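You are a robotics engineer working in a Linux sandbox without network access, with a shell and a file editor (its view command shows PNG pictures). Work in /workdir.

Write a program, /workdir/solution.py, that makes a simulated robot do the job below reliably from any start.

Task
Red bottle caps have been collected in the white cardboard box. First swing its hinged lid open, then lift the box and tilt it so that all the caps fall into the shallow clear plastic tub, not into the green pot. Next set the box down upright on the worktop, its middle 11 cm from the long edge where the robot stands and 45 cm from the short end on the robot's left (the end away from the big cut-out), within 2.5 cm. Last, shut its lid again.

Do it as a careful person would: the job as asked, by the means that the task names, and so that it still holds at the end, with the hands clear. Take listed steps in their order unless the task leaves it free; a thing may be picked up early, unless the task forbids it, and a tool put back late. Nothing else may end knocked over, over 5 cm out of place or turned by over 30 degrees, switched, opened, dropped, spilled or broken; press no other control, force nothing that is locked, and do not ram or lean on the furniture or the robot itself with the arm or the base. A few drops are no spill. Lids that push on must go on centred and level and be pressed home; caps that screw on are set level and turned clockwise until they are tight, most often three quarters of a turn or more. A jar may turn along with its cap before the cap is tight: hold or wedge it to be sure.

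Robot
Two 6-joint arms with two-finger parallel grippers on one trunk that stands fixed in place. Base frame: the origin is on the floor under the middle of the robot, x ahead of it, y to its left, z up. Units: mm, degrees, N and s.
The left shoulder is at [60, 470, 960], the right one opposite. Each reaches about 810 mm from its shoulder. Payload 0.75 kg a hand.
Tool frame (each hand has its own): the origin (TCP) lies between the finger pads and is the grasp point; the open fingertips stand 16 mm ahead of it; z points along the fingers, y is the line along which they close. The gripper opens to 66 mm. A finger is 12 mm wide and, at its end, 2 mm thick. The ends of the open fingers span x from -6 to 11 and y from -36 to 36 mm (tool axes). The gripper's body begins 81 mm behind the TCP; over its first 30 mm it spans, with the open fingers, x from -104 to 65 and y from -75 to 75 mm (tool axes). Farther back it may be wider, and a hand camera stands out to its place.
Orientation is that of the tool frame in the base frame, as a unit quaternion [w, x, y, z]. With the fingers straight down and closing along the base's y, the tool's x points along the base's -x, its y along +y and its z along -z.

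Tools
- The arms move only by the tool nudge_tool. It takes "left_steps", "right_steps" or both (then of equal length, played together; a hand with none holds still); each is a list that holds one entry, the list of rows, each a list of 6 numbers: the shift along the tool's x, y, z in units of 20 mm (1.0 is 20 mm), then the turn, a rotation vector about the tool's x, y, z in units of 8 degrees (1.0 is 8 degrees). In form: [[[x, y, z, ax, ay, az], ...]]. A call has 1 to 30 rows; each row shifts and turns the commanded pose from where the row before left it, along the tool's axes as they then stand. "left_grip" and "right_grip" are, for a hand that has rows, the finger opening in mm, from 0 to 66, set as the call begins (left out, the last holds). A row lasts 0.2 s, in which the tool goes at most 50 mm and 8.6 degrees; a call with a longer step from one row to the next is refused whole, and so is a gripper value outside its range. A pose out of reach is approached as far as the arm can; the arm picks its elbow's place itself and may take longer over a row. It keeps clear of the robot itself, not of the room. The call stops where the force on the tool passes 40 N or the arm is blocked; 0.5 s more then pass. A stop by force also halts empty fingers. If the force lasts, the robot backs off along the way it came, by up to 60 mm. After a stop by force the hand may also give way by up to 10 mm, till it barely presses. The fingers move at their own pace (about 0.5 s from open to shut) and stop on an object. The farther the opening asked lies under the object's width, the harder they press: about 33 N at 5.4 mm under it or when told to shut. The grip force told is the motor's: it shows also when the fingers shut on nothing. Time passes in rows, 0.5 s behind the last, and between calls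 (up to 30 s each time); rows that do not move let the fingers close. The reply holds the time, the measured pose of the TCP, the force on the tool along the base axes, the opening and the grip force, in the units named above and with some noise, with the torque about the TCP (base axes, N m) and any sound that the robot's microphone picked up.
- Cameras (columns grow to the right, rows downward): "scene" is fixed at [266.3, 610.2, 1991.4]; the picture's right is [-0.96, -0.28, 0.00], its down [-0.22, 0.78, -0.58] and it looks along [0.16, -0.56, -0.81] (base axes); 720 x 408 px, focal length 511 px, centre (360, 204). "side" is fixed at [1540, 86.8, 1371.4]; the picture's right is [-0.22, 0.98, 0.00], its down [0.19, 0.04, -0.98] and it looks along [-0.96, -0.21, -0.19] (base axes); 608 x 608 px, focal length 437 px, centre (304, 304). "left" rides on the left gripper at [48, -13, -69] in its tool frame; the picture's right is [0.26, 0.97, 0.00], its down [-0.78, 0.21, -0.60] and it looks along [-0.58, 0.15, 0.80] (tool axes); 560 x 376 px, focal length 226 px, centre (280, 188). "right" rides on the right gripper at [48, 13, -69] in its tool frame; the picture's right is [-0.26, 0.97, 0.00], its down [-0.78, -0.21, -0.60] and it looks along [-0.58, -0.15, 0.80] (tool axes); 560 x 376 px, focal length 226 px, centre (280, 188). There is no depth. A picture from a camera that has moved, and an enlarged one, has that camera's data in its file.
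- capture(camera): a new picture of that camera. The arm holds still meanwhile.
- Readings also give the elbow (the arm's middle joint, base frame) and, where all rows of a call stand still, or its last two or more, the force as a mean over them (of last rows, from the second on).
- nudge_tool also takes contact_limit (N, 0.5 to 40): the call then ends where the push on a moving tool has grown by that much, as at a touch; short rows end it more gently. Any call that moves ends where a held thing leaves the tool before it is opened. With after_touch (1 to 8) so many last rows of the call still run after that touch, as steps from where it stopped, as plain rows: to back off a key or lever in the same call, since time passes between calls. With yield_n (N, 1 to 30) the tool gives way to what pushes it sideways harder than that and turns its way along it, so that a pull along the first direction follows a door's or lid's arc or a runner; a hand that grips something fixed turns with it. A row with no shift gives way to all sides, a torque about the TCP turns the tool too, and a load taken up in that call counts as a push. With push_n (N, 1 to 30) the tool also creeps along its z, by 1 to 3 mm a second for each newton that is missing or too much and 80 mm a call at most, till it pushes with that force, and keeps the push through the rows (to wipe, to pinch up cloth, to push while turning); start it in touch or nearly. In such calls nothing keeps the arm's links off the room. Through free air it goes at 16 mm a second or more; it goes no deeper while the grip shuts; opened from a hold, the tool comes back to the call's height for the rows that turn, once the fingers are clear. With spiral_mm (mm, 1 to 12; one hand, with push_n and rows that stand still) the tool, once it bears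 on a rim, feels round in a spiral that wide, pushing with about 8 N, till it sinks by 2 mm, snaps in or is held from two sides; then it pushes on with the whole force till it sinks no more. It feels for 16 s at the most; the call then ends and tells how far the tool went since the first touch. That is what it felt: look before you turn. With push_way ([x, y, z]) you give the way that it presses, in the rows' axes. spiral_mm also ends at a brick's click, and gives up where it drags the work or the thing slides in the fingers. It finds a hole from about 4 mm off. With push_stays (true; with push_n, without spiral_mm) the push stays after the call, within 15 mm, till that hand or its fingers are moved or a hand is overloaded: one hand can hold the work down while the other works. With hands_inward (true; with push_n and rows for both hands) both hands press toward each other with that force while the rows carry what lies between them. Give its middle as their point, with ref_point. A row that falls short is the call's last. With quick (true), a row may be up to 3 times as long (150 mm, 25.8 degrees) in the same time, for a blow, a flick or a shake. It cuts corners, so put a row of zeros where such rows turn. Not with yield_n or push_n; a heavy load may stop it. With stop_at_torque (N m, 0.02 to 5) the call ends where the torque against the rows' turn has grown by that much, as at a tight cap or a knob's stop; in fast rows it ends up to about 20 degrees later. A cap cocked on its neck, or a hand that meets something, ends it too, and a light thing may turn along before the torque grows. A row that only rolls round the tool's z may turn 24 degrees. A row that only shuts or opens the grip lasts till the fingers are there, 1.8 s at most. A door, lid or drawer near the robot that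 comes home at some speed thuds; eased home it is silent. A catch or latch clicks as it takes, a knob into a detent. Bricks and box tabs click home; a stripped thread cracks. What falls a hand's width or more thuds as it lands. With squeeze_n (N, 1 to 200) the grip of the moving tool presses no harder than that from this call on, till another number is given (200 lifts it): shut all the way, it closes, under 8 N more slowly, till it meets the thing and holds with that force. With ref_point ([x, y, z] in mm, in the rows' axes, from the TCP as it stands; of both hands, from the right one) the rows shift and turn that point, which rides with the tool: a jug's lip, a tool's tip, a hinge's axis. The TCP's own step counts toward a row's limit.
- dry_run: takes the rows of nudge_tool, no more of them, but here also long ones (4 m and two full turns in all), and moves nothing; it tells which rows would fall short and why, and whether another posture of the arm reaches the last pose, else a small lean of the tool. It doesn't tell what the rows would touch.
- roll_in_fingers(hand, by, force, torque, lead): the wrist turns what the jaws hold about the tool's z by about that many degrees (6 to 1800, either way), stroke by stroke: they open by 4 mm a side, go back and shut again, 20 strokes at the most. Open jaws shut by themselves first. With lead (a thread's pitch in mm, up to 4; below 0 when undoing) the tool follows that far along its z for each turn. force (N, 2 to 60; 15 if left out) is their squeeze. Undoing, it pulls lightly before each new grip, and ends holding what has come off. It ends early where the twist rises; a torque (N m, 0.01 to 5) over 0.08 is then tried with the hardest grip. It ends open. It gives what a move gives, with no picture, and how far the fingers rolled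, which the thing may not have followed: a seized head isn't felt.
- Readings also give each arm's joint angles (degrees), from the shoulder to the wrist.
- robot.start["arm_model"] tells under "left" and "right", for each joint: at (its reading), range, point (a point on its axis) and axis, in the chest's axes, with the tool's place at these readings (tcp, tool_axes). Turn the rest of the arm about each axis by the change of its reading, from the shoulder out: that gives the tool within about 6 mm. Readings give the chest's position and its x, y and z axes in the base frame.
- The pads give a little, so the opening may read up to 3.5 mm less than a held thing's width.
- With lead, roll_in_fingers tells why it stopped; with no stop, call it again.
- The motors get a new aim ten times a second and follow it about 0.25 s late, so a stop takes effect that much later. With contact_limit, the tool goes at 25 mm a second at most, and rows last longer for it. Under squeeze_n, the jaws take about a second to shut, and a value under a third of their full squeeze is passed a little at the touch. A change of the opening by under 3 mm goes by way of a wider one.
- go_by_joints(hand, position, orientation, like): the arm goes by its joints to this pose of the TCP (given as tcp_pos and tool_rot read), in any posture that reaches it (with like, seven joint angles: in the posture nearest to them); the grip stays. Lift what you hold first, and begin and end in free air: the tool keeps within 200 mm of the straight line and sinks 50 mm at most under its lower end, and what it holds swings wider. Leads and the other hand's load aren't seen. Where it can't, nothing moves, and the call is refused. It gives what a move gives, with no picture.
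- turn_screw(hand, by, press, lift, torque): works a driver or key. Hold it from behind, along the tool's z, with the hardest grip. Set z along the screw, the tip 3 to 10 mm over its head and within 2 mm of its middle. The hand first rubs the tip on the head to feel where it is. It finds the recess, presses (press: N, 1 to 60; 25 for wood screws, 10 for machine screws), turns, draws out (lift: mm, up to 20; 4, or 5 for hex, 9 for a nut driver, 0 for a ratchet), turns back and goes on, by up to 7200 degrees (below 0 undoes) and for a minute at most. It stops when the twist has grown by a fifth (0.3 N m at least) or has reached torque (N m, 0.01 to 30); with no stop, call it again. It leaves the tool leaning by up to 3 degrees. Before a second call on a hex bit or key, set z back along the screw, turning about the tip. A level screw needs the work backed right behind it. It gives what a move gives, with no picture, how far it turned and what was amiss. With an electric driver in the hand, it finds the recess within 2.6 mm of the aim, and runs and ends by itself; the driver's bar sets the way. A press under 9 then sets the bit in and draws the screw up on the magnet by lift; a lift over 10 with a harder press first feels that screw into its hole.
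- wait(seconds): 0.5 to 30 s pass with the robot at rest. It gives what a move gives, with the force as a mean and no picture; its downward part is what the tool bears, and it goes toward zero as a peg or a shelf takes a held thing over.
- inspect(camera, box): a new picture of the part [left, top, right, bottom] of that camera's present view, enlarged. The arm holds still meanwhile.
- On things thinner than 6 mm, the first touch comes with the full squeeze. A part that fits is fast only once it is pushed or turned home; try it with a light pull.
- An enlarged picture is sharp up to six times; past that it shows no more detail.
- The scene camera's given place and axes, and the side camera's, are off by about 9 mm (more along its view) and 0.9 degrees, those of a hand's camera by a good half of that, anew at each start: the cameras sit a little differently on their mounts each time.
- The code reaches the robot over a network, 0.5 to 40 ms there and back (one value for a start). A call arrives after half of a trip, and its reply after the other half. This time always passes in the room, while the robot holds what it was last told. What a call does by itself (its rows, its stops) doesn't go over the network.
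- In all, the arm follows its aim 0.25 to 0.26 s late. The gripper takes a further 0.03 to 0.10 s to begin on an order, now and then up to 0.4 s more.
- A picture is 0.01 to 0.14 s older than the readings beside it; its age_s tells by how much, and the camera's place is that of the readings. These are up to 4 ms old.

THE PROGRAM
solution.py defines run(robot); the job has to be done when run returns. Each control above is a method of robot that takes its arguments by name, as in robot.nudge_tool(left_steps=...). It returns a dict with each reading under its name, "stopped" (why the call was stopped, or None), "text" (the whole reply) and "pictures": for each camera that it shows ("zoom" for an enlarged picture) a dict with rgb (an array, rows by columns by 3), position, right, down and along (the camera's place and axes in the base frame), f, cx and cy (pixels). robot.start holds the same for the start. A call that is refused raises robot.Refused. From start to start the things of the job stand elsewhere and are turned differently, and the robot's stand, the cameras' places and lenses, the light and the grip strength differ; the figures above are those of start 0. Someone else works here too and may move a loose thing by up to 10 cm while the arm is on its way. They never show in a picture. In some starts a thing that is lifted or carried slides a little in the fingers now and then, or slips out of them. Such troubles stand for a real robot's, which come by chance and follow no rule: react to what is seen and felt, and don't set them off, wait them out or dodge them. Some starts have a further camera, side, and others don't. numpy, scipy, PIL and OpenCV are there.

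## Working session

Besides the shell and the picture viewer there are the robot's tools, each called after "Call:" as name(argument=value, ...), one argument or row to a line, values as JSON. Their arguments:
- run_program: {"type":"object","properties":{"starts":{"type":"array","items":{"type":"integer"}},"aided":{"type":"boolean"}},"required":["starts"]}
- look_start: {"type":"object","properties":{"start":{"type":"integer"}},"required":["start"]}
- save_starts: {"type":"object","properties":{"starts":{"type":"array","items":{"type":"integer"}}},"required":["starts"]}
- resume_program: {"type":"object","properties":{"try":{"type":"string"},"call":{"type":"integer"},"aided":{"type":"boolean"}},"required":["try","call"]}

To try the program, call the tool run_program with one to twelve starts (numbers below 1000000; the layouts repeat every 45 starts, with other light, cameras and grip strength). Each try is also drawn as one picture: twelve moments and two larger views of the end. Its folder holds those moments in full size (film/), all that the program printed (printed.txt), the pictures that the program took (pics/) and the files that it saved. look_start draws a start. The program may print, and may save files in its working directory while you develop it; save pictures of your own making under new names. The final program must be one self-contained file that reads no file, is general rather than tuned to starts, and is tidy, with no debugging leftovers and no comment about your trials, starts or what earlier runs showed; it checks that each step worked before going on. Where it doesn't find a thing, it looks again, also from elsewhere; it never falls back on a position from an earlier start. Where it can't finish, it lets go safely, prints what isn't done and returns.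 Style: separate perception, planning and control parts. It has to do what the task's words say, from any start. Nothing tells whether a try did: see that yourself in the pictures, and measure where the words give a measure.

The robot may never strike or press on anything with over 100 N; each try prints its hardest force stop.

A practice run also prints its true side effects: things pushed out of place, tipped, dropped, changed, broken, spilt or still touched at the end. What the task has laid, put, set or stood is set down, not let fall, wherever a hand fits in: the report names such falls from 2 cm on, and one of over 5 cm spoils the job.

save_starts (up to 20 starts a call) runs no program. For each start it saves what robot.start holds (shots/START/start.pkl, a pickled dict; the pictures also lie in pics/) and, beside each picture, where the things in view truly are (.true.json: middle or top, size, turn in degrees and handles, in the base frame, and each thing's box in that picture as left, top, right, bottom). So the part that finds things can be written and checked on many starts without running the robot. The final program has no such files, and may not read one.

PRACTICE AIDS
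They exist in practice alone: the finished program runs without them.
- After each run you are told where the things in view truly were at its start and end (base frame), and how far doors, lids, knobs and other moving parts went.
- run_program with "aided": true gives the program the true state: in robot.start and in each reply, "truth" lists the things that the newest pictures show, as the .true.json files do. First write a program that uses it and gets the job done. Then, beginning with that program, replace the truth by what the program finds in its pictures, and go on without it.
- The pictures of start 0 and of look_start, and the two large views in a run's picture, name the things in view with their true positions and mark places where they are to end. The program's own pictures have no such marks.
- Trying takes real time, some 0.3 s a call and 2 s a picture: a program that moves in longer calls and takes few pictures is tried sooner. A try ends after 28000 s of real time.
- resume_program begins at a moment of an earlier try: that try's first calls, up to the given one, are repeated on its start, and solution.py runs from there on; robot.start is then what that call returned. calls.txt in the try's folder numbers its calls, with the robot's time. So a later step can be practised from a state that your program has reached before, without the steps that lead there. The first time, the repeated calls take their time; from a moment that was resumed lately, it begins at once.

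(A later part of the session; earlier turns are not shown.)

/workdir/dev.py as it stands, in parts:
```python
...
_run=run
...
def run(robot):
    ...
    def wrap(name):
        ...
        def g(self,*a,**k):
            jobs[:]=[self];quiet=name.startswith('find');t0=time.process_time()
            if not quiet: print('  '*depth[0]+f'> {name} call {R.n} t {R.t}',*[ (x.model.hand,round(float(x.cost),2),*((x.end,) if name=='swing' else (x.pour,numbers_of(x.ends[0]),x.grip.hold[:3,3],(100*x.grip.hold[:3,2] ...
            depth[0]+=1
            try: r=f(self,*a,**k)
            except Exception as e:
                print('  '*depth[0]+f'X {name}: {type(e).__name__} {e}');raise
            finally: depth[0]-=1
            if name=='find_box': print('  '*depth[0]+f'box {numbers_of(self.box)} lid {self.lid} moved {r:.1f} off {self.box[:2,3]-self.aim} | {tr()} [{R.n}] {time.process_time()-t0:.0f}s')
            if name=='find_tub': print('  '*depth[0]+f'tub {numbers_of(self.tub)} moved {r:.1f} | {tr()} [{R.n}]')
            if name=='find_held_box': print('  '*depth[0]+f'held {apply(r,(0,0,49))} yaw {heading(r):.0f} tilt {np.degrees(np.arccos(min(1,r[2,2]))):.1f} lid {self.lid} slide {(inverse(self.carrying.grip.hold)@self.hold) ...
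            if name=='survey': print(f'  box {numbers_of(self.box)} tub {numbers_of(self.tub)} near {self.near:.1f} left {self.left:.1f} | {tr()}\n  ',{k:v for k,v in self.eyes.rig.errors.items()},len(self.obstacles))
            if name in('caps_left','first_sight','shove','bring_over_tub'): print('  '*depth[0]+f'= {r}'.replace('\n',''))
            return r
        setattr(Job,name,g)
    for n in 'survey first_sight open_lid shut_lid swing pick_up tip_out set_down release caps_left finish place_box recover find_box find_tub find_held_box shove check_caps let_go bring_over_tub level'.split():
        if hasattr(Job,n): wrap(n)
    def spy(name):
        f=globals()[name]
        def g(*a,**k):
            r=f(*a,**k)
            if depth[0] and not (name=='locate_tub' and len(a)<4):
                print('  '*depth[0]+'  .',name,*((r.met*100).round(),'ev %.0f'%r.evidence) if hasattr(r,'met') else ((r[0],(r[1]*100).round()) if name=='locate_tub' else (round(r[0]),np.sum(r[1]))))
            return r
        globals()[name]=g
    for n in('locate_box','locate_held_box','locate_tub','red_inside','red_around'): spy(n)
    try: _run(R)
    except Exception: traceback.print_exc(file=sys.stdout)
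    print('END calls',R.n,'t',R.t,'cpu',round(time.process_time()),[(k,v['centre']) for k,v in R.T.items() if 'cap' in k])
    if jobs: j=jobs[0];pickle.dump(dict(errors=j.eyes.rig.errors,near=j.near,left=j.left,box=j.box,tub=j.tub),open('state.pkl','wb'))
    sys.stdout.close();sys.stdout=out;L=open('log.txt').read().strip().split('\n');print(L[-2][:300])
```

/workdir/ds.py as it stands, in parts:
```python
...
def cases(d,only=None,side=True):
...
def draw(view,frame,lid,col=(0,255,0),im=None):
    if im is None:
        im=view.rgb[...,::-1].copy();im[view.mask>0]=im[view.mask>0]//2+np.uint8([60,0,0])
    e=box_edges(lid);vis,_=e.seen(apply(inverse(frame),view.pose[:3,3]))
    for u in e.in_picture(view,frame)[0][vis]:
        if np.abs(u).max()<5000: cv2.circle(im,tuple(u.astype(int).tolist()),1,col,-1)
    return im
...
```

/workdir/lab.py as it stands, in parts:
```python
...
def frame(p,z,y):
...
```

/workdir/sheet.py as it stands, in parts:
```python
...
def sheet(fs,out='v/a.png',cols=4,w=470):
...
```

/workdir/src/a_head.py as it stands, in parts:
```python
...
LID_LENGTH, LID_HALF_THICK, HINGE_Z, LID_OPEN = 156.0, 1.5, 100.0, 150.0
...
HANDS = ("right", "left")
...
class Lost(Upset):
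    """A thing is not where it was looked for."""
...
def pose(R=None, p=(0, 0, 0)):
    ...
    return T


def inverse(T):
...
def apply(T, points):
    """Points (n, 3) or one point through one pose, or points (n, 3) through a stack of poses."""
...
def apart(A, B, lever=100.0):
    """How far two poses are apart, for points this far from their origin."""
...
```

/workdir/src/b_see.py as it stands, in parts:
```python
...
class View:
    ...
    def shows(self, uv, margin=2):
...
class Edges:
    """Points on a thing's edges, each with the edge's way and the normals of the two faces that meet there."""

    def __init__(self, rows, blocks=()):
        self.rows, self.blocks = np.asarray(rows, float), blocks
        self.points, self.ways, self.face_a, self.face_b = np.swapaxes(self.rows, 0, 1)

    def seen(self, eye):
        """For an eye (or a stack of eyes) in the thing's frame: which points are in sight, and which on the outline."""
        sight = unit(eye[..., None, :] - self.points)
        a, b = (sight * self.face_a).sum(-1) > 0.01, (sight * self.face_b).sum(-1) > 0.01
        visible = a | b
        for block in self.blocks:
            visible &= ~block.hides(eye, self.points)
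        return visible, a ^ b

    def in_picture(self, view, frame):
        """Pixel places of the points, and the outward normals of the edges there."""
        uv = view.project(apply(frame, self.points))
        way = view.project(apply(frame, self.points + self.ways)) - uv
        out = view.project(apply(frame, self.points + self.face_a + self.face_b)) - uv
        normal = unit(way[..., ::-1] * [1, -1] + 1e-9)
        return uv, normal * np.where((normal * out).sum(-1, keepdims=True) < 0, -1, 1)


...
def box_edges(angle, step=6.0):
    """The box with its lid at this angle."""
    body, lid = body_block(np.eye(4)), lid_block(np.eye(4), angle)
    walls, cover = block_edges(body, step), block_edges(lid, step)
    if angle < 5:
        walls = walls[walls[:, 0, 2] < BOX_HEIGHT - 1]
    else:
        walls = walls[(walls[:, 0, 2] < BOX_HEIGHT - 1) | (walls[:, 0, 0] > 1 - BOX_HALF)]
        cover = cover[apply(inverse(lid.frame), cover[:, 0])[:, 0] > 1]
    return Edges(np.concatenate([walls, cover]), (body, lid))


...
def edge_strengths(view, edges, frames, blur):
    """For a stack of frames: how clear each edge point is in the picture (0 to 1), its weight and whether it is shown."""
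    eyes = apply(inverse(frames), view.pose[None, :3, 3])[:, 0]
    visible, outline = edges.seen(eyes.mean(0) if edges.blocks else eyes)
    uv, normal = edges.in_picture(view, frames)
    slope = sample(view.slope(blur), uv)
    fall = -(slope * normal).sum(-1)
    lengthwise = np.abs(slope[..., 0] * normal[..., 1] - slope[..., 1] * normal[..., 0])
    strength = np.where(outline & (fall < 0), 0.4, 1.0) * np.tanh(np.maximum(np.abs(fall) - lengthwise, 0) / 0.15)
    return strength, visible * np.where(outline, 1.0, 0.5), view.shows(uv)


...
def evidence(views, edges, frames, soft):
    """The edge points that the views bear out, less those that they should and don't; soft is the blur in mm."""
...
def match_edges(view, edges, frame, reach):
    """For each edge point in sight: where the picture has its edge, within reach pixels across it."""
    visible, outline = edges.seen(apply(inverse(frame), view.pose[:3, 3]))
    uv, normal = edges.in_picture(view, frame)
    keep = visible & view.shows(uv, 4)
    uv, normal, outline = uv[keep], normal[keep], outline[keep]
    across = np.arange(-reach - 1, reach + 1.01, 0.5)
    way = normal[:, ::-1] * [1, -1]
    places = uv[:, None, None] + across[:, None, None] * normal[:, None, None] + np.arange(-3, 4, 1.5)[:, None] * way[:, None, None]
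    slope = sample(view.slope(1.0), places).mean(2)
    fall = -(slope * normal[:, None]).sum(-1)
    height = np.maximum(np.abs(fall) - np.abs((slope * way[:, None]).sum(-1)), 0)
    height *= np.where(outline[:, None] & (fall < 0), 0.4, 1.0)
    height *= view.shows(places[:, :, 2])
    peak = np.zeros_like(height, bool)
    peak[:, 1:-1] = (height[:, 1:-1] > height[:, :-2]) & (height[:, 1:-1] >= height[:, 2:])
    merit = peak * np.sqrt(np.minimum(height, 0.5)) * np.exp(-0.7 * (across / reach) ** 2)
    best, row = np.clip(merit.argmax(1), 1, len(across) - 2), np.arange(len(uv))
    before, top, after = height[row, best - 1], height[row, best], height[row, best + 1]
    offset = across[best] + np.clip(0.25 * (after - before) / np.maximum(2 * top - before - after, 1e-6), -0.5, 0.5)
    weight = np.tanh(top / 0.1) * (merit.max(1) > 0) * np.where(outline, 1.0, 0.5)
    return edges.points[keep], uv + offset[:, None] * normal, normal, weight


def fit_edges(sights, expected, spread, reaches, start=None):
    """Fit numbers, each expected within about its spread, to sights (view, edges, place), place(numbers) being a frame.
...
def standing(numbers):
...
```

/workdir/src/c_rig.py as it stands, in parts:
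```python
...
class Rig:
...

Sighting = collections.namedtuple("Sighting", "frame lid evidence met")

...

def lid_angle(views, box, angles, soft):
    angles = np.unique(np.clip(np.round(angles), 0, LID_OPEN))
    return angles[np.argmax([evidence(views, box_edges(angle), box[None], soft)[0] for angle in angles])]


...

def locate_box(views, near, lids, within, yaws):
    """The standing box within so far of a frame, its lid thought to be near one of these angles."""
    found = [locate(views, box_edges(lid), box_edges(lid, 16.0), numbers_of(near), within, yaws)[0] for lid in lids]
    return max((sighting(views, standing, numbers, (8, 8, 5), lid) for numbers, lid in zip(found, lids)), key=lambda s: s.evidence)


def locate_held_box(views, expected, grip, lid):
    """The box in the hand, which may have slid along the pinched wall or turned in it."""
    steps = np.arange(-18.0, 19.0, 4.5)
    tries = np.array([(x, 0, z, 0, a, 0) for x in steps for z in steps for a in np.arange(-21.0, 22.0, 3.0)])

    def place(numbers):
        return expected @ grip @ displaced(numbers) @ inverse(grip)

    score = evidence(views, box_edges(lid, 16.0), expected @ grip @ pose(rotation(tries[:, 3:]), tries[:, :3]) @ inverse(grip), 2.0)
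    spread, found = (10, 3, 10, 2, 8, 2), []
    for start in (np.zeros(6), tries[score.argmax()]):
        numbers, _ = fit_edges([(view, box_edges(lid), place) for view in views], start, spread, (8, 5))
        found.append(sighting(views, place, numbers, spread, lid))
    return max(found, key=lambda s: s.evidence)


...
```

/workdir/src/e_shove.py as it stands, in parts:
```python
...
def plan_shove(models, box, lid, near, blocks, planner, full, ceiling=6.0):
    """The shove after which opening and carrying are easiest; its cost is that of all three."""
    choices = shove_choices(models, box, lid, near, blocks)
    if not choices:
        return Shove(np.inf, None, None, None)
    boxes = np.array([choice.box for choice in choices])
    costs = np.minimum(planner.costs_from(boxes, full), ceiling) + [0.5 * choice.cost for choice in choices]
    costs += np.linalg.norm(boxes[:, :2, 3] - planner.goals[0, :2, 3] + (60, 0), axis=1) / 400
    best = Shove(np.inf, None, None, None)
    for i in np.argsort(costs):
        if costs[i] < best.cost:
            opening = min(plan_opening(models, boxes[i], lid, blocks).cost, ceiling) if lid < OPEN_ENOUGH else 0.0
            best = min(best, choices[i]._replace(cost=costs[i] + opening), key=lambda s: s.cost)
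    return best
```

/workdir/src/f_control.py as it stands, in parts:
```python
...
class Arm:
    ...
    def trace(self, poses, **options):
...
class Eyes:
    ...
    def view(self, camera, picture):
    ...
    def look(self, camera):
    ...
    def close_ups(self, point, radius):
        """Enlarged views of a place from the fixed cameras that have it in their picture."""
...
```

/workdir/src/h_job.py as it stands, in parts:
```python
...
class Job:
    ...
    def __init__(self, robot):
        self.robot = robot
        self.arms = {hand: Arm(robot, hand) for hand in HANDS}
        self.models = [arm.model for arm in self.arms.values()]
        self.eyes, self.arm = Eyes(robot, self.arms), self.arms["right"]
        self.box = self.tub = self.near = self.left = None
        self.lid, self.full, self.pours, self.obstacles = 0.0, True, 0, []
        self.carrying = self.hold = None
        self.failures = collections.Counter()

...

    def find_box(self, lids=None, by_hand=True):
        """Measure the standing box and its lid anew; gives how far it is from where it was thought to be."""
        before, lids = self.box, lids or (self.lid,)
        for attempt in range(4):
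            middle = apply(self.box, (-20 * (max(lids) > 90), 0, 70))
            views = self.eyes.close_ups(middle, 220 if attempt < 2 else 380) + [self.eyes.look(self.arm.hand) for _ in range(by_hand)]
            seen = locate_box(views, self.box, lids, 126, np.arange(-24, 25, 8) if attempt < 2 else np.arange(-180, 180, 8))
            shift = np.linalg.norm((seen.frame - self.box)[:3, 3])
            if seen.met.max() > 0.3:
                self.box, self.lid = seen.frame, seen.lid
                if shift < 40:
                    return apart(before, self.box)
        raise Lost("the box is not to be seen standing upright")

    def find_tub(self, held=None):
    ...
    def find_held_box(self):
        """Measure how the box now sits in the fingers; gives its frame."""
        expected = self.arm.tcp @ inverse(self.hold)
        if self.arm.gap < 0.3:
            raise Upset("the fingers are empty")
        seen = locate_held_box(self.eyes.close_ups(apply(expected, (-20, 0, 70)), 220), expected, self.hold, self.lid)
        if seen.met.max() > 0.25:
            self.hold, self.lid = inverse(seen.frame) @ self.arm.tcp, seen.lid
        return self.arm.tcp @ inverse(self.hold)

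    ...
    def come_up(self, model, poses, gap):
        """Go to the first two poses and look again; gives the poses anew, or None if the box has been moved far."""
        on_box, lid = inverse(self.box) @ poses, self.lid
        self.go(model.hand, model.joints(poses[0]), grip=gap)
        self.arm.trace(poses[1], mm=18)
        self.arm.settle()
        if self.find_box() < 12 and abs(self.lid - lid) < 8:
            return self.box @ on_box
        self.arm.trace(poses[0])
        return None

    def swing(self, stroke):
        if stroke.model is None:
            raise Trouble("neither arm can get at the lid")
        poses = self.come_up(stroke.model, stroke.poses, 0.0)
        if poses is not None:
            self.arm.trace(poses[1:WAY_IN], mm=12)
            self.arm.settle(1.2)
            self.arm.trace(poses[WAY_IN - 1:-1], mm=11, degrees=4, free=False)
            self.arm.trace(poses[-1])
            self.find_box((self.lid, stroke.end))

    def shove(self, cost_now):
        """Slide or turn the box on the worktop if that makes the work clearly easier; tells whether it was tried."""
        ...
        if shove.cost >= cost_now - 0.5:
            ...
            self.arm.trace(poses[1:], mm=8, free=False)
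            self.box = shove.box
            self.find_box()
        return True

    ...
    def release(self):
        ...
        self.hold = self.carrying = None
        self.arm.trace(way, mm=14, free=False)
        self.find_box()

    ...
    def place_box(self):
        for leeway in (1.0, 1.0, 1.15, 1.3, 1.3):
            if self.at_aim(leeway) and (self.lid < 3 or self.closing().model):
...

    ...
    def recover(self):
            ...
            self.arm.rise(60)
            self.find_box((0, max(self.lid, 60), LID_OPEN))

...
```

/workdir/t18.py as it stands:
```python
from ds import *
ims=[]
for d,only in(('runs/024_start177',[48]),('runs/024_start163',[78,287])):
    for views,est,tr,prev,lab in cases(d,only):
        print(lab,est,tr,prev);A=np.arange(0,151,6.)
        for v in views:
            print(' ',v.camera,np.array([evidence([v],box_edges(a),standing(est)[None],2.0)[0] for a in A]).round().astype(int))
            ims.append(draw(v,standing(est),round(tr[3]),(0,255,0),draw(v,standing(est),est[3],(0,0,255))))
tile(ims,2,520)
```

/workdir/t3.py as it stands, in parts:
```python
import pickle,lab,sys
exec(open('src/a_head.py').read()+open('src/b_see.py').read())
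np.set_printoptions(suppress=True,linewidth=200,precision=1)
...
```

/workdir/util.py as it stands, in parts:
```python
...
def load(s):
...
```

View /workdir/v/a.png

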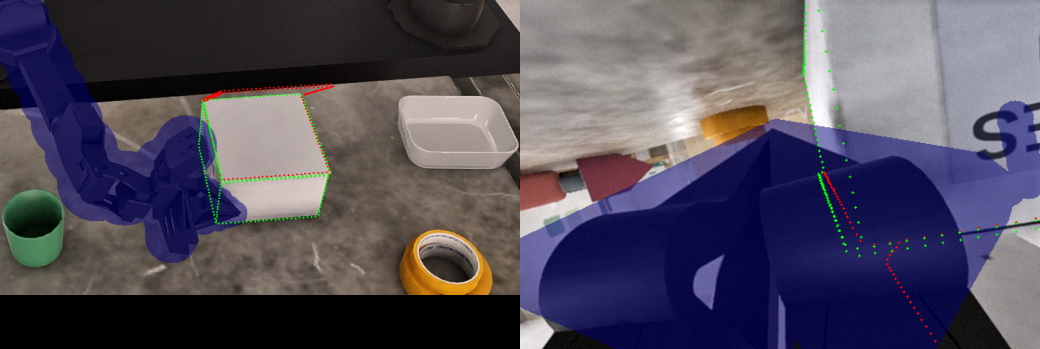

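```bash
cd /workdir && sed -i "s/(('runs\/024_start177',\[48\]),('runs\/024_start163',\[78,287\]))/(('runs\/024_start163',[77,286]),)/" t18.py && python3 t18.py
```

```text
024_start163:77:pick_up1 [ 520.4 -127.7   91.5   48. ] [ 519.  -122.    92.   139.7] [ 520. -128.   92.  141.]
  scene [44 59 60 61 59 58 50 48 67 32 30 28 27 27 27 27 27 27 27 29 41 46 48 59 64 54]
  right [-8 -5 -5 -5 24 20 22 22 22 22 22 22 22 22 22 22 22 22 22 22 22 22 22 22 22 22]
024_start163:286:pick_up1 [ 544.6 -220.9   91.6  121. ] [ 544.  -214.    92.   136.7] [ 544.7 -220.8   91.1  138. ]
  scene [67 65 61 66 73 74 68 69 62 60 63 63 63 63 65 66 68 69 71 72 86 86 80 79 79 73]
  right [38 25 23 21 20 20 22 24 27 27 29 29 29 29 29 29 29 29 29 29 29 29 29 29 29 29]
```

View /workdir/v/a.png

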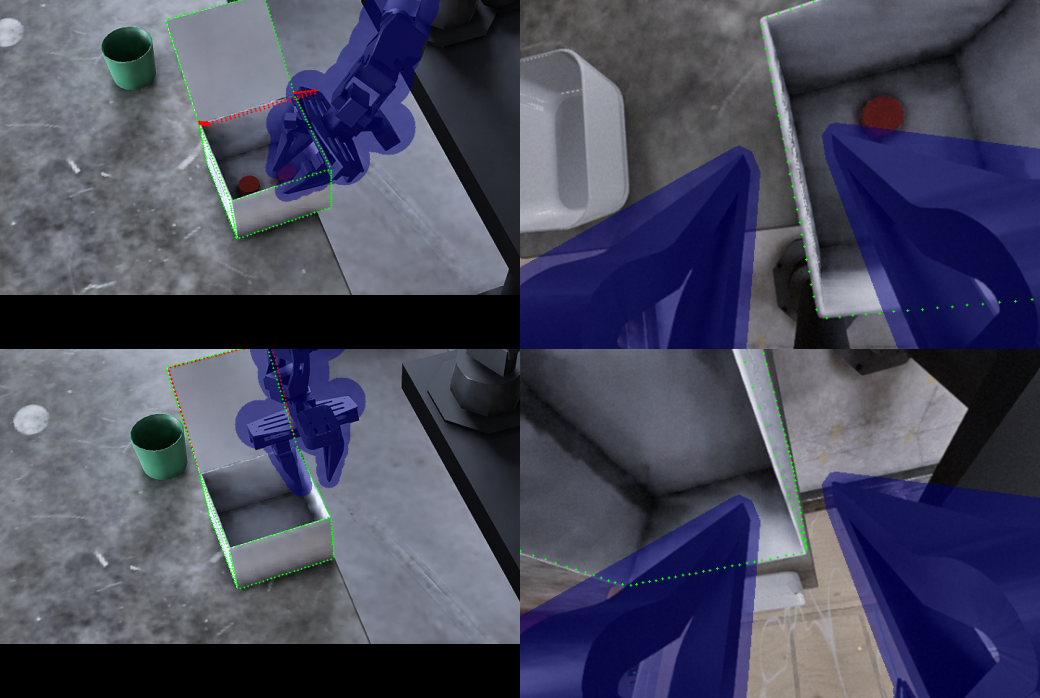

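```bash
cd /workdir && python3 - <<'E'
def sub(f,a,b):
    s=open(f).read();assert s.count(a)==1,(f,a,s.count(a));open(f,'w').write(s.replace(a,b))
f='src/b_see.py'
sub(f,'''    """Points on a thing's edges, each with the edge's way and the normals of the two faces that meet there."""

    def __init__(self, rows, blocks=()):
        self.rows, self.blocks = np.asarray(rows, float), blocks
        self.points, self.ways, self.face_a, self.face_b = np.swapaxes(self.rows, 0, 1)

    def seen(self, eye):
        """For an eye (or a stack of eyes) in the thing's frame: which points are in sight, and which on the outline."""
''','''    """Points on a thing's edges, each with the edge's way and the normals of the two faces that meet there.

    sheet is, for the points on a thin sheet, its normal: seen edge-on, all edges of a sheet are one line and count as one.
    """

    def __init__(self, rows, blocks=(), sheet=None):
        self.points, self.ways, self.face_a, self.face_b = np.swapaxes(np.asarray(rows, float), 0, 1)
        self.blocks, self.sheet = blocks, np.zeros_like(self.points) if sheet is None else sheet

    def seen(self, eye):
        """For an eye (or a stack of eyes) in the thing's frame: each point's weight, 0 if hidden, and if it is on the outline."""
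''')
sub(f,'''        return visible, a ^ b
''','''        broad = np.where(self.sheet.any(-1), np.clip(3 * np.abs((sight * self.sheet).sum(-1)), 0.2, 1), 1)
        return visible * broad * np.where(a ^ b, 1.0, 0.5), a ^ b
''')
sub(f,'''    return Edges(np.concatenate([walls, cover]), (body, lid))''','''    sheet = np.repeat([np.zeros(3), lid.frame[:3, 2] * (angle >= 5)], [len(walls), len(cover)], axis=0)
    return Edges(np.concatenate([walls, cover]), (body, lid), sheet)''')
sub(f,'''    visible, outline = edges.seen(eyes.mean(0) if edges.blocks else eyes)''','''    weight, outline = edges.seen(eyes.mean(0) if edges.blocks else eyes)''')
sub(f,'''    return strength, visible * np.where(outline, 1.0, 0.5), view.shows(uv)''','''    return strength, weight, view.shows(uv)''')
sub(f,'''    visible, outline = edges.seen(apply(inverse(frame), view.pose[:3, 3]))''','''    weight, outline = edges.seen(apply(inverse(frame), view.pose[:3, 3]))''')
sub(f,'''    keep = visible & view.shows(uv, 4)''','''    keep = (weight > 0) & view.shows(uv, 4)''')
sub(f,'''    weight = np.tanh(top / 0.1) * (merit.max(1) > 0) * np.where(outline, 1.0, 0.5)''','''    weight = weight[keep] * np.tanh(top / 0.1) * (merit.max(1) > 0)''')
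E
grep -n "\.rows" src/*.py; sed -i 's/in_picture(view,frame)\[0\]\[vis\]/in_picture(view,frame)[0][vis>0]/' ds.py
cat > t19.py <<'E'
from ds import *
A=np.arange(0,151,2.);out=[]
for d in sorted(glob.glob('runs/02[34]_*'))[int(sys.argv[1])::2]:
    for views,est,tr,prev,lab in cases(d):
        if not any(v.camera in HANDS for v in views) and 'finish' not in lab and 'swing3' not in lab: pass
        out.append((lab,est,tr,{v.camera:np.array([[evidence([v],box_edges(a),standing(est)[None],soft)[0] for a in A] for soft in(2.0,1.0)]) for v in views}))
pickle.dump(out,open(f'/tmp/prof{sys.argv[1]}.pkl','wb'))
E
time (OMP_NUM_THREADS=1 python3 t19.py 0 & OMP_NUM_THREADS=1 python3 t19.py 1; wait)
cat > t20.py <<'E'
import pickle,numpy as np
A=np.arange(0,151,2.);D=pickle.load(open('/tmp/prof0.pkl','rb'))+pickle.load(open('/tmp/prof1.pkl','rb'))
for side in(1,0):
  for k in(0,1):
    R=[]
    for lab,est,tr,P in D:
        if side and 'side' not in P: continue
        p=sum(v[k] for c,v in P.items() if side or c!='side');e=np.abs(A-tr[3])
        R.append((p[e<=6].max()-p[e>12].max(),lab,tr[3],A[p.argmax()],A[e>12][p[e>12].argmax()]))
    R.sort();l=np.array([r[0] for r in R]);print('side',side,'soft',k,len(R),'lead pct',np.percentile(l,[0,2,5,10,25,50]).round(),'n<0',(l<0).sum(),'n<10',(l<10).sum())
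    if k==0: print('   ',[(round(r[0]),r[1][9:],r[2],r[4]) for r in R[:8]])
E
python3 t20.py | sed 's/np.float64//g'
```

```text
side 1 soft 0 122 lead pct [ 8. 20. 36. 45. 68. 87.] n<0 0 n<10 1
    [(8, '100:123:release1', (134.9), (120.0)), (15, '100:169:pick_up1', (133.9), (120.0)), (15, '100:195:release1', (148.3), (112.0)), (27, '100:133:swing1', (134.9), (122.0)), (33, '100:81:pick_up1', (135.0), (122.0)), (34, '100:201:swing1', (148.3), (136.0)), (36, '129:65:pick_up1', (136.4), (124.0)), (37, '100:161:swing2', (133.9), (120.0))]
side 1 soft 1 122 lead pct [18. 35. 40. 50. 72. 95.] n<0 0 n<10 0
side 0 soft 0 242 lead pct [-8. -6.  2.  8. 21. 36.] n<0 11 n<10 28
    [(-8, '92:191:release1', (145.4), (66.0)), (-7, '163:327:pick_up1', (136.7), (122.0)), (-7, '163:313:pick_up1', (136.7), (122.0)), (-7, '163:300:pick_up1', (136.7), (122.0)), (-6, '163:341:pick_up1', (136.7), (122.0)), (-6, '163:286:pick_up1', (136.7), (122.0)), (-3, '163:115:pick_up1', (139.7), (24.0)), (-2, '163:104:pick_up1', (139.7), (24.0))]
side 0 soft 1 242 lead pct [-6. -4.  3. 12. 23. 42.] n<0 11 n<10 18
real	0m26.403s
user	0m49.640s
sys	0m0.565s
```

```bash
cd /workdir && python3 - <<'E'
def sub(f,a,b):
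    s=open(f).read();assert s.count(a)==1,(f,a,s.count(a));open(f,'w').write(s.replace(a,b))
f='src/c_rig.py'
sub(f,'"frame lid evidence met")','"frame lid lead evidence met")')
s=open(f).read()
a,b=s.index('def lid_angle('),s.index('def locate_box(')
s=s[:a]+'''def lid_support(views, box, angles, soft):
    return np.array([evidence(views, box_edges(angle), box[None], soft)[0] for angle in angles])


def sighting(views, place, numbers, spread, lid):
    """The box and its lid, fitted in turn from a near guess. lead is how far the pictures favour that angle over others."""
    def fit(start, reaches):
        return fit_edges([(view, box_edges(lid), place) for view in views], numbers, spread, reaches, start)

    angles = np.arange(0, LID_OPEN + 1, 2)
    support = lid_support(views, place(numbers), angles, 1.5)
    best = np.argmax(support + 15 * np.exp(-((angles - lid) / 12) ** 2))
    lid, lead = angles[best], support[best] - support[np.abs(angles - angles[best]) > 12].max()
    fitted, _ = fit(numbers, (6, 4))
    angles = np.clip(lid + np.array([0, -1, 1, -2, 2, -3, 3]), 0, LID_OPEN)
    lid = angles[lid_support(views, place(fitted), angles, 0.8).argmax()]
    fitted, met = fit(fitted, (3, 2))
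    return Sighting(place(fitted), lid, lead, lid_support(views, place(fitted), [lid], 0.8)[0], met)


'''+s[b:]
open(f,'w').write(s)
f='src/h_job.py'
sub(f,'''        self.lid, self.full, self.pours, self.obstacles = 0.0, True, 0, []
''','''        self.lid, self.lid_clear, self.full, self.pours, self.obstacles = 0.0, True, True, 0, []
''')
sub(f,'''    def find_box(self, lids=None, by_hand=True):''','''    def find_box(self, lids=None, by_hand=True, more=()):''')
sub(f,'''            views = self.eyes.close_ups(middle, 220 if attempt < 2 else 380) + [self.eyes.look(self.arm.hand) for _ in range(by_hand)]
''','''            views = self.eyes.close_ups(middle, 220 if attempt < 2 else 380) + list(more)
            views += [self.eyes.look(self.arm.hand)] if by_hand else []
''')
sub(f,'''                self.box, self.lid = seen.frame, seen.lid
                if shift < 40:
                    return apart(before, self.box)
        raise Lost("the box is not to be seen standing upright")
''','''                self.box, self.lid, self.lid_clear = seen.frame, seen.lid, seen.lead > 12
                if shift < 40:
                    return apart(before, self.box)
        raise Lost("the box is not to be seen standing upright")

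    def look_over(self, lids=None):
        """Find the box; while it is hidden or the lid's angle is in doubt, add views from further places."""
        views, tour = [], self.tour(self.arm.hand, apply(self.box, (-30, 0, 110)), 3, rises=(25, 40, 55))
        while True:
            try:
                self.find_box(lids, by_hand=not views, more=views)
                lost = None
            except Lost as trouble:
                lost = trouble
            view = next(tour, None) if lost or not self.lid_clear else None
            if view is None:
                break
            views.append(view)
        if lost:
            raise lost
''')
sub(f,'''        if self.find_box() < 12 and abs(self.lid - lid) < 8:
            return self.box @ on_box
        self.arm.trace(poses[0])
        return None
''','''        if self.find_box() < 12 and (abs(self.lid - lid) < 8 or not self.lid_clear):
            self.lid = self.lid if self.lid_clear else lid
            return self.box @ on_box
        self.arm.trace(poses[0])
        self.look_over()
        return None
''')
sub(f,'''            self.find_box((self.lid, stroke.end))''','''            self.look_over((stroke.end, self.lid))''')
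sub(f,'''            self.box = shove.box
            self.find_box()''','''            self.box = shove.box
            self.look_over()''')
sub(f,'''        self.arm.trace(way, mm=14, free=False)
        self.find_box()''','''        self.arm.trace(way, mm=14, free=False)
        self.look_over()''')
sub(f,'''            self.find_box((0, max(self.lid, 60), LID_OPEN))''','''            self.look_over((max(self.lid, 60), LID_OPEN, 0))''')
sub(f,"for leeway in (1.0, 1.0, 1.15, 1.3, 1.3):","for leeway in (1.0, 1.0, 1.15, 1.15, 1.3, 1.3, 1.3):")
f='src/e_shove.py'
sub(f,'''+ [0.5 * choice.cost for choice in choices]
''','''+ [0.5 * choice.cost for choice in choices]
    costs += np.linalg.norm(boxes[:, :2, 3] - box[:2, 3], axis=1) / 70
''')
E
grep 'held\|> \|  box' runs/024_start148/log.txt | sed -n '8,26p' | cut -c1-210; grep -B2 -A1 'moved 18' runs/024_start1{35,43}/log.txt | cut -c1-200
```

```text
    box [563.9 -59.8  92. ] lid 54.0 moved 11.2 off [ 99.7 -12.5] | TRUE [557.0, -63.0, 969.0] yaw 92 tilt 0 lid 54.8 tub [459.0, 206.0] [52] 2s
  > swing call 52 t 99.2 ('right', 0.12, 142)
    box [563.7 -59.8  91.9] lid 54.0 moved 0.4 off [ 99.5 -12.6] | TRUE [557.0, -63.0, 969.0] yaw 92 tilt 0 lid 54.8 tub [459.0, 206.0] [60] 1s
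    box [564.1 -59.7  91.9] lid 142.0 moved 0.5 off [100.  -12.4] | TRUE [557.0, -63.0, 969.0] yaw 92 tilt 0 lid 141.0 tub [459.0, 206.0] [67] 2s
> open_lid call 67 t 121.7
> pick_up call 67 t 121.7 ('left', 1.98, array([-58.,  40.,  20.]), array([464.2, -47.2,  90. ]), array([-15.,  74.,  76.]), array([-87.,   0., -50.]))
  box [564.2 -59.6  92. ] lid 142.0 moved 0.2 off [100.  -12.4] | TRUE [557.0, -63.0, 969.0] yaw 92 tilt 0 lid 141.0 tub [459.0, 206.0] [74] 1s
      . locate_held_box [61.] ev 138
  held [ 566.   -62.3 1015.1] yaw 93 tilt 0.5 lid 145.0 slide [-4.9  1.4 -2.3] [-0.5  0.   0.9] gap 2.1 | TRUE [557.0, -66.0, 1013.0] yaw 92 tilt 0 lid 145.9 tub [459.0, 206.0] [81]
> tip_out call 81 t 142.7
  > bring_over_tub call 82 t 142.7
      . locate_held_box [67.] ev 104
  held [ 421.6  134.2 1113. ] yaw 119 tilt 75.5 lid 148.0 slide [-21.2  -1.6  -5.8] [-0.2  1.9  1.1] gap 2.0 | TRUE [403.0, 130.0, 1103.0] yaw 60 tilt 76 lid 150.0 tub [459.0, 206.0] [86]
      . locate_held_box [57.] ev 108
  held [ 431.9  164.2 1106.9] yaw 139 tilt 103.3 lid 148.0 slide [-3.1 -0.8 -2.4] [-0.4  1.   0.9] gap 2.0 | TRUE [428.0, 160.0, 1108.0] yaw 22 tilt 104 lid 150.0 tub [459.0, 206.0] [89]
> set_down call 93 t 160.1
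      . locate_held_box [63.] ev 91
  held [ 434.2  135.3 1112. ] yaw 123 tilt 76.4 lid 148.0 slide [-24.5  -2.3  -6.9] [-0.1  0.7  0.3] gap 2.0 | TRUE [412.0, 131.0, 1100.0] yaw 61 tilt 77 lid 149.6 tub [460.0, 206.0] [94]
      . locate_held_box [59.] ev 138
runs/024_start135/log.txt-    box [554.5  -8.4  90.6] lid 0.0 moved 0.7 off [44.1 -5.5] | TRUE [550.0, -5.0, 969.0] yaw 91 tilt 0 lid -0.0 tub [543.0, 251.0] [44] 1s
runs/024_start135/log.txt-        . locate_box [50. 23.] ev 136
runs/024_start135/log.txt:    box [556.4 -20.6  94. ] lid 51.0 moved 18.1 off [ 46.  -17.6] | TRUE [553.0, -17.0, 969.0] yaw 94 tilt 0 lid 52.1 tub [543.0, 251.0] [52] 2s
runs/024_start135/log.txt-  > swing call 52 t 100.1 ('right', 0.12, 142)
--
runs/024_start143/log.txt-    box [544.9  27.2 -89.9] lid 0.0 moved 0.2 off [136.3  30.8] | TRUE [544.0, 28.0, 969.0] yaw -90 tilt 0 lid -0.0 tub [403.0, 253.0] [46] 1s
runs/024_start143/log.txt-        . locate_box [61. 38.] ev 147
runs/024_start143/log.txt:    box [546.2  39.2 -93.4] lid 53.0 moved 18.2 off [137.7  42.7] | TRUE [546.0, 40.0, 969.0] yaw -93 tilt 0 lid 52.5 tub [403.0, 253.0] [52] 2s
runs/024_start143/log.txt-  > swing call 52 t 106.6 ('left', 0.12, 142)
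```

```bash
cd /workdir && python3 - <<'E'
def sub(f,a,b):
    s=open(f).read();assert s.count(a)==1,(f,a,s.count(a));open(f,'w').write(s.replace(a,b))
sub('src/c_rig.py','''        found.append(sighting(views, place, numbers, spread, lid))
    return max(found, key=lambda s: s.evidence)''','''        found.append(sighting(views, place, numbers, spread, lid))
    return found[1] if found[1].evidence > found[0].evidence + 8 else found[0]''')
sub('src/h_job.py','''        seen = locate_held_box(self.eyes.close_ups(apply(expected, (-20, 0, 70)), 220), expected, self.hold, self.lid)
''','''        views = self.eyes.close_ups(apply(expected, (-20, 0, 70)), 220)
        views += [self.eyes.look(self.arm.hand)] if len(views) < 2 else []
        seen = locate_held_box(views, expected, self.hold, self.lid)
''')
s=open('dev.py').read()
s=s.replace("find_box find_tub find_held_box","look_over find_box find_tub find_held_box").replace("quiet=name.startswith('find')","quiet=name.startswith(('find','look'))")
s=s.replace("'ev %.0f'%r.evidence","'ev %.0f lead %.0f'%(r.evidence,r.lead)")
s=s.replace("    try: _run(R)\n","    #NOSIDE robot.start['pictures'].pop('side',None)\n    try: _run(R)\n")
open('dev.py','w').write(s)
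E
cat > build.sh <<'E'
#!/bin/sh
# ./build.sh -> final program;  ./build.sh dev [noside] -> with logging wrapper
cd /workdir; cat src/[a-h]_*.py > solution.py; [ "$1" = dev ] && cat dev.py >> solution.py; [ "$2" = noside ] && sed -i 's/#NOSIDE //' solution.py
python3 -c "import ast;ast.parse(open('solution.py').read())"; wc -l solution.py
E
./build.sh dev noside
```

```text
1908 solution.py
```

Call:
run_program(
  starts=[177,163,148,147,145,167],
  aided=true,
)

```text
start 177: the program ran to its end; ended at 220 s after 153 calls; force stops 0; side effects: none; picture: runs/025_start177/film.png
truly, at the start (base frame, mm): white hinge box lid middle [506.0, -39.0, 1020.0], turned to -0.0 degrees (shut 0.0, open 150.0); white hinge box middle [503.0, -39.0, 969.0], turned 90.0 degrees; plastic drip tub middle [469.0, 280.0, 945.0], turned -97.0 degrees; near worktop back strip top [443.0, -255.0, 920.0], turned 90.0 degrees; empty parts tub middle [585.0, -370.0, 955.0], turned 90.0 degrees
truly, at the end (base frame, mm): white hinge box lid middle [407.0, -102.0, 1020.0], turned to -0.0 degrees (shut 0.0, open 150.0); white hinge box middle [407.0, -105.0, 969.0], turned -179.0 degrees; plastic drip tub middle [469.0, 281.0, 945.0], turned -97.0 degrees; brush wash bottle cap middle [484.0, 290.0, 932.0], turned -111.0 degrees; brush wash bottle cap middle [496.0, 228.0, 940.0], turned -35.0 degrees; near worktop back strip top [443.0, -255.0, 920.0], turned 90.0 degrees; empty parts tub middle [585.0, -370.0, 955.0], turned 90.0 degrees
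truly, parts that move: white hinge box lid turns from 0 (shut) to 150 (open) degrees: -0 at the start, -0 to 150 on the way, -0 at the end; pull-out oak board slides from 0 (shut) to 300 (open) mm: 0 at the start, 0 to 0 on the way, 0 at the end
Done: the caps are in the tub, and the box stands shut at its place.

start 163: the program ran to its end; ended at 303 s after 208 calls; force stops 0; side effects: none; picture: runs/025_start163/film.png
truly, at the start (base frame, mm): white hinge box lid middle [518.0, -111.0, 1020.0], turned to -0.0 degrees (shut 0.0, open 150.0); white hinge box middle [518.0, -114.0, 969.0], turned 180.0 degrees; plastic drip tub middle [577.0, 185.0, 945.0], turned 177.0 degrees; near worktop back strip top [593.0, -305.0, 920.0], turned 90.0 degrees; empty parts tub middle [662.0, -420.0, 955.0], turned 90.0 degrees
truly, at the end (base frame, mm): white hinge box lid middle [559.0, -154.0, 1020.0], turned to -0.0 degrees (shut 0.0, open 150.0); white hinge box middle [559.0, -157.0, 969.0], turned -180.0 degrees; plastic drip tub middle [576.0, 184.0, 945.0], turned 177.0 degrees; brush wash bottle cap middle [528.0, 218.0, 932.0], turned -3.0 degrees; brush wash bottle cap middle [609.0, 185.0, 932.0], turned 38.0 degrees; near worktop back strip top [593.0, -305.0, 920.0], turned 90.0 degrees; empty parts tub middle [662.0, -420.0, 955.0], turned 90.0 degrees
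truly, parts that move: white hinge box lid turns from 0 (shut) to 150 (open) degrees: -0 at the start, -0 to 150 on the way, -0 at the end; pull-out oak board slides from 0 (shut) to 300 (open) mm: 0 at the start, 0 to 0 on the way, 0 at the end
Done: the caps are in the tub, and the box stands shut at its place.

start 148: the program ran to its end; ended at 232 s after 172 calls; force stops 1, the hardest at 40 N; side effects: none; picture: runs/025_start148/film.png
truly, at the start (base frame, mm): white hinge box lid middle [557.0, -53.0, 1020.0], turned to -0.0 degrees (shut 0.0, open 150.0); white hinge box middle [557.0, -56.0, 969.0], turned 180.0 degrees; plastic drip tub middle [459.0, 206.0, 945.0], turned 114.0 degrees; near worktop back strip top [493.0, -205.0, 920.0], turned 90.0 degrees; empty parts tub middle [600.0, -388.0, 955.0], turned 90.0 degrees
truly, at the end (base frame, mm): white hinge box lid middle [457.0, -47.0, 1020.0], turned to -0.0 degrees (shut 0.0, open 150.0); white hinge box middle [457.0, -50.0, 969.0], turned -180.0 degrees; plastic drip tub middle [460.0, 207.0, 945.0], turned 114.0 degrees; brush wash bottle cap middle [474.0, 253.0, 932.0], turned 102.0 degrees; brush wash bottle cap middle [498.0, 189.0, 932.0], turned 123.0 degrees; near worktop back strip top [493.0, -205.0, 920.0], turned 90.0 degrees; empty parts tub middle [600.0, -388.0, 955.0], turned 90.0 degrees
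truly, parts that move: white hinge box lid turns from 0 (shut) to 150 (open) degrees: -0 at the start, -0 to 150 on the way, -0 at the end; pull-out oak board slides from 0 (shut) to 300 (open) mm: 0 at the start, 0 to 0 on the way, 0 at the end
Done: the caps are in the tub, and the box stands shut at its place.

start 147: the program ran to its end; ended at 185 s after 121 calls; force stops 0; side effects: none; picture: runs/025_start147/film.png
truly, at the start (base frame, mm): white hinge box lid middle [490.0, -87.0, 1020.0], turned to -0.0 degrees (shut 0.0, open 150.0); white hinge box middle [487.0, -87.0, 969.0], turned 90.0 degrees; plastic drip tub middle [417.0, 130.0, 945.0], turned -76.0 degrees; near worktop back strip top [393.0, -305.0, 920.0], turned 90.0 degrees; empty parts tub middle [562.0, -420.0, 955.0], turned 90.0 degrees
truly, at the end (base frame, mm): white hinge box lid middle [356.0, -148.0, 1020.0], turned to -0.0 degrees (shut 0.0, open 150.0); white hinge box middle [357.0, -151.0, 969.0], turned -179.0 degrees; plastic drip tub middle [417.0, 128.0, 945.0], turned -75.0 degrees; brush wash bottle cap middle [389.0, 97.0, 940.0], turned -159.0 degrees; brush wash bottle cap middle [395.0, 71.0, 941.0], turned 41.0 degrees; near worktop back strip top [393.0, -305.0, 920.0], turned 90.0 degrees; empty parts tub middle [562.0, -420.0, 955.0], turned 90.0 degrees
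truly, parts that move: white hinge box lid turns from 0 (shut) to 150 (open) degrees: -0 at the start, -0 to 136.6 on the way, -0 at the end; pull-out oak board slides from 0 (shut) to 300 (open) mm: 0 at the start, 0 to 0 on the way, 0 at the end
Done: the caps are in the tub, and the box stands shut at its place.

start 145: the program ran to its end; ended at 209 s after 129 calls; force stops 0; side effects: none; picture: runs/025_start145/film.png
truly, at the start (base frame, mm): white hinge box lid middle [574.0, -142.0, 1020.0], turned to -0.0 degrees (shut 0.0, open 150.0); white hinge box middle [574.0, -145.0, 969.0], turned 180.0 degrees; plastic drip tub middle [462.0, 46.0, 945.0], turned 62.0 degrees; near worktop back strip top [443.0, -355.0, 920.0], turned 90.0 degrees; empty parts tub middle [697.0, -470.0, 955.0], turned 90.0 degrees
truly, at the end (base frame, mm): white hinge box lid middle [406.0, -201.0, 1020.0], turned to -0.0 degrees (shut 0.0, open 150.0); white hinge box middle [409.0, -201.0, 969.0], turned -89.0 degrees; plastic drip tub middle [461.0, 46.0, 945.0], turned 62.0 degrees; brush wash bottle cap middle [427.0, 1.0, 940.0], turned 171.0 degrees; brush wash bottle cap middle [435.0, 28.0, 932.0], turned -113.0 degrees; near worktop back strip top [443.0, -355.0, 920.0], turned 90.0 degrees
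truly, parts that move: white hinge box lid turns from 0 (shut) to 150 (open) degrees: -0 at the start, -0 to 136.6 on the way, -0 at the end; pull-out oak board slides from 0 (shut) to 300 (open) mm: 0 at the start, 0 to 0 on the way, 0 at the end
Done: the caps are in the tub, and the box stands shut at its place.

start 167: the program ran to its end; ended at 224 s after 158 calls; force stops 0; side effects: none; picture: runs/025_start167/film.png
truly, at the start (base frame, mm): white hinge box lid middle [363.0, 72.0, 1020.0], turned to -0.0 degrees (shut 0.0, open 150.0); white hinge box middle [360.0, 72.0, 969.0], turned 90.0 degrees; plastic drip tub middle [459.0, 285.0, 945.0], turned -20.0 degrees; near worktop back strip top [393.0, -155.0, 920.0], turned 90.0 degrees; empty parts tub middle [470.0, -270.0, 955.0], turned 90.0 degrees; masking tape roll middle [647.0, 267.0, 957.0], turned 175.0 degrees
truly, at the end (base frame, mm): white hinge box lid middle [359.0, 1.0, 1020.0], turned to -0.0 degrees (shut 0.0, open 150.0); white hinge box middle [359.0, -2.0, 969.0], turned 180.0 degrees; plastic drip tub middle [457.0, 287.0, 945.0], turned -20.0 degrees; brush wash bottle cap middle [413.0, 321.0, 932.0], turned 62.0 degrees; brush wash bottle cap middle [447.0, 304.0, 932.0], turned -168.0 degrees; near worktop back strip top [393.0, -155.0, 920.0], turned 90.0 degrees; empty parts tub middle [470.0, -270.0, 955.0], turned 90.0 degrees
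truly, parts that move: white hinge box lid turns from 0 (shut) to 150 (open) degrees: -0 at the start, -0 to 150 on the way, -0 at the end; pull-out oak board slides from 0 (shut) to 300 (open) mm: 0 at the start, 0 to 0 on the way, 0 at the end
Done: the caps are in the tub, and the box stands shut at its place.
```

```bash
cd /workdir; python3 score.py 025; grep -B12 -A14 '!!.*[Ff]orce\|!!.*block' runs/025_start148/log.txt | grep -v '^ *\. ' | sed 's/  */ /g' | cut -c1-230
```

```text
145 (10) yVsPTs mark 19 words 17 moved 16.0 tub slide 5/1 -  Done: th t 208.8 cpu 47
147 (12) ysPTs mark 17 words 19 moved tub slide 5/2 -  Done: th t 184.4 cpu 24
148 (13) yssPRPTs mark 17 words 19 moved 32.1 tub slide 10/1 - {'Upset the left arm was stopped: stopped in row 1 (left hand): the force on the tool passed its limit at 40 N (the readings are from after the stop); the commanded pose is now the measured one'} Done: th t 231.1 cpu 29
163 (28) yssPPTPs mark 20 words 18 moved tub slide 9/21 -  Done: th t 302.7 cpu 48
167 (32) ysPTPs mark 19 words 17 moved tub slide 6/1 -  Done: th t 223.8 cpu 27
177 (42) ysPPTs mark 18 words 19 moved tub slide 7/2 -  Done: th t 218.9 cpu 37
 box [565.1 -52.2 90.1] lid 0.0 moved 0.9 off [100.9 -5.1] | TRUE [557.0, -56.0, 969.0] yaw 90 tilt 0 lid -0.0 tub [459.0, 206.0] [47] 1s
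 box [563.4 -71.2 97.5] lid 49.0 moved 32.1 off [ 99.1 -24.2] | TRUE [556.0, -75.0, 969.0] yaw 97 tilt 0 lid 49.1 tub [459.0, 206.0] [55] 2s
 > swing call 55 t 100.3 ('right', 0.11, 142)
 box [563.3 -71.4 97.4] lid 49.0 moved 0.4 off [ 99. -24.4] | TRUE [556.0, -75.0, 969.0] yaw 97 tilt 0 lid 49.1 tub [459.0, 206.0] [63] 1s
 box [563.6 -71.4 97.2] lid 139.0 moved 0.6 off [ 99.3 -24.3] | TRUE [556.0, -75.0, 969.0] yaw 97 tilt 0 lid 138.3 tub [459.0, 206.0] [71] 1s
> open_lid call 71 t 123.7
> pick_up call 71 t 123.7 ('left', 1.96, array([-58., 40., 20.]), array([464.3, -47. , 90. ]), array([-15., 74., 76.]), array([-87., 0., -50.]))
 box [563.5 -71.4 97.3] lid 139.0 moved 0.3 off [ 99.3 -24.3] | TRUE [556.0, -75.0, 969.0] yaw 97 tilt 0 lid 138.3 tub [459.0, 206.0] [76] 1s
 !! 83 nudge_tool stopped in row 1 (left hand): the force on the tool passed its limit at 40 N (the readings are from after the stop); the commanded pose is now the measured one []
 X pick_up: Upset the left arm was stopped: stopped in row 1 (left hand): the force on the tool passed its limit at 40 N (the readings are from after the stop); the commanded pose is now the measured one
> recover call 83 t 143.6
 > level call 83 t 143.6
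 > set_down call 83 t 143.6
 held [ 565.3 -76. 1002.2] yaw 98 tilt 2.0 lid 140.0 slide [-4.6 1.4 -3.1] [0.3 0. 0.8] gap 2.0 | TRUE [556.0, -79.0, 1000.0] yaw 97 tilt 2 lid 141.0 tub [459.0, 206.0] [85]
 held [ 464. -45. 1017.7] yaw 90 tilt 1.0 lid 141.0 slide [-5.4 0.2 -2.3] [1.1 0.9 0.7] gap 2.0 | TRUE [457.0, -48.0, 1015.0] yaw 90 tilt 1 lid 143.2 tub [459.0, 206.0] [91]
 held [463.8 -47.7 982.7] yaw 90 tilt 1.3 lid 143.0 slide [-4.9 0.3 -1.9] [0.9 0.1 0.5] gap 2.0 | TRUE [456.0, -51.0, 981.0] yaw 90 tilt 2 lid 143.4 tub [459.0, 206.0] [97]
 > release call 98 t 153.1
 box [464.4 -48. 90.1] lid 150.0 moved 1.1 off [ 0.1 -1. ] | TRUE [458.0, -51.0, 969.0] yaw 90 tilt 0 lid 149.9 tub [459.0, 206.0] [102] 1s
> open_lid call 102 t 156.1
```

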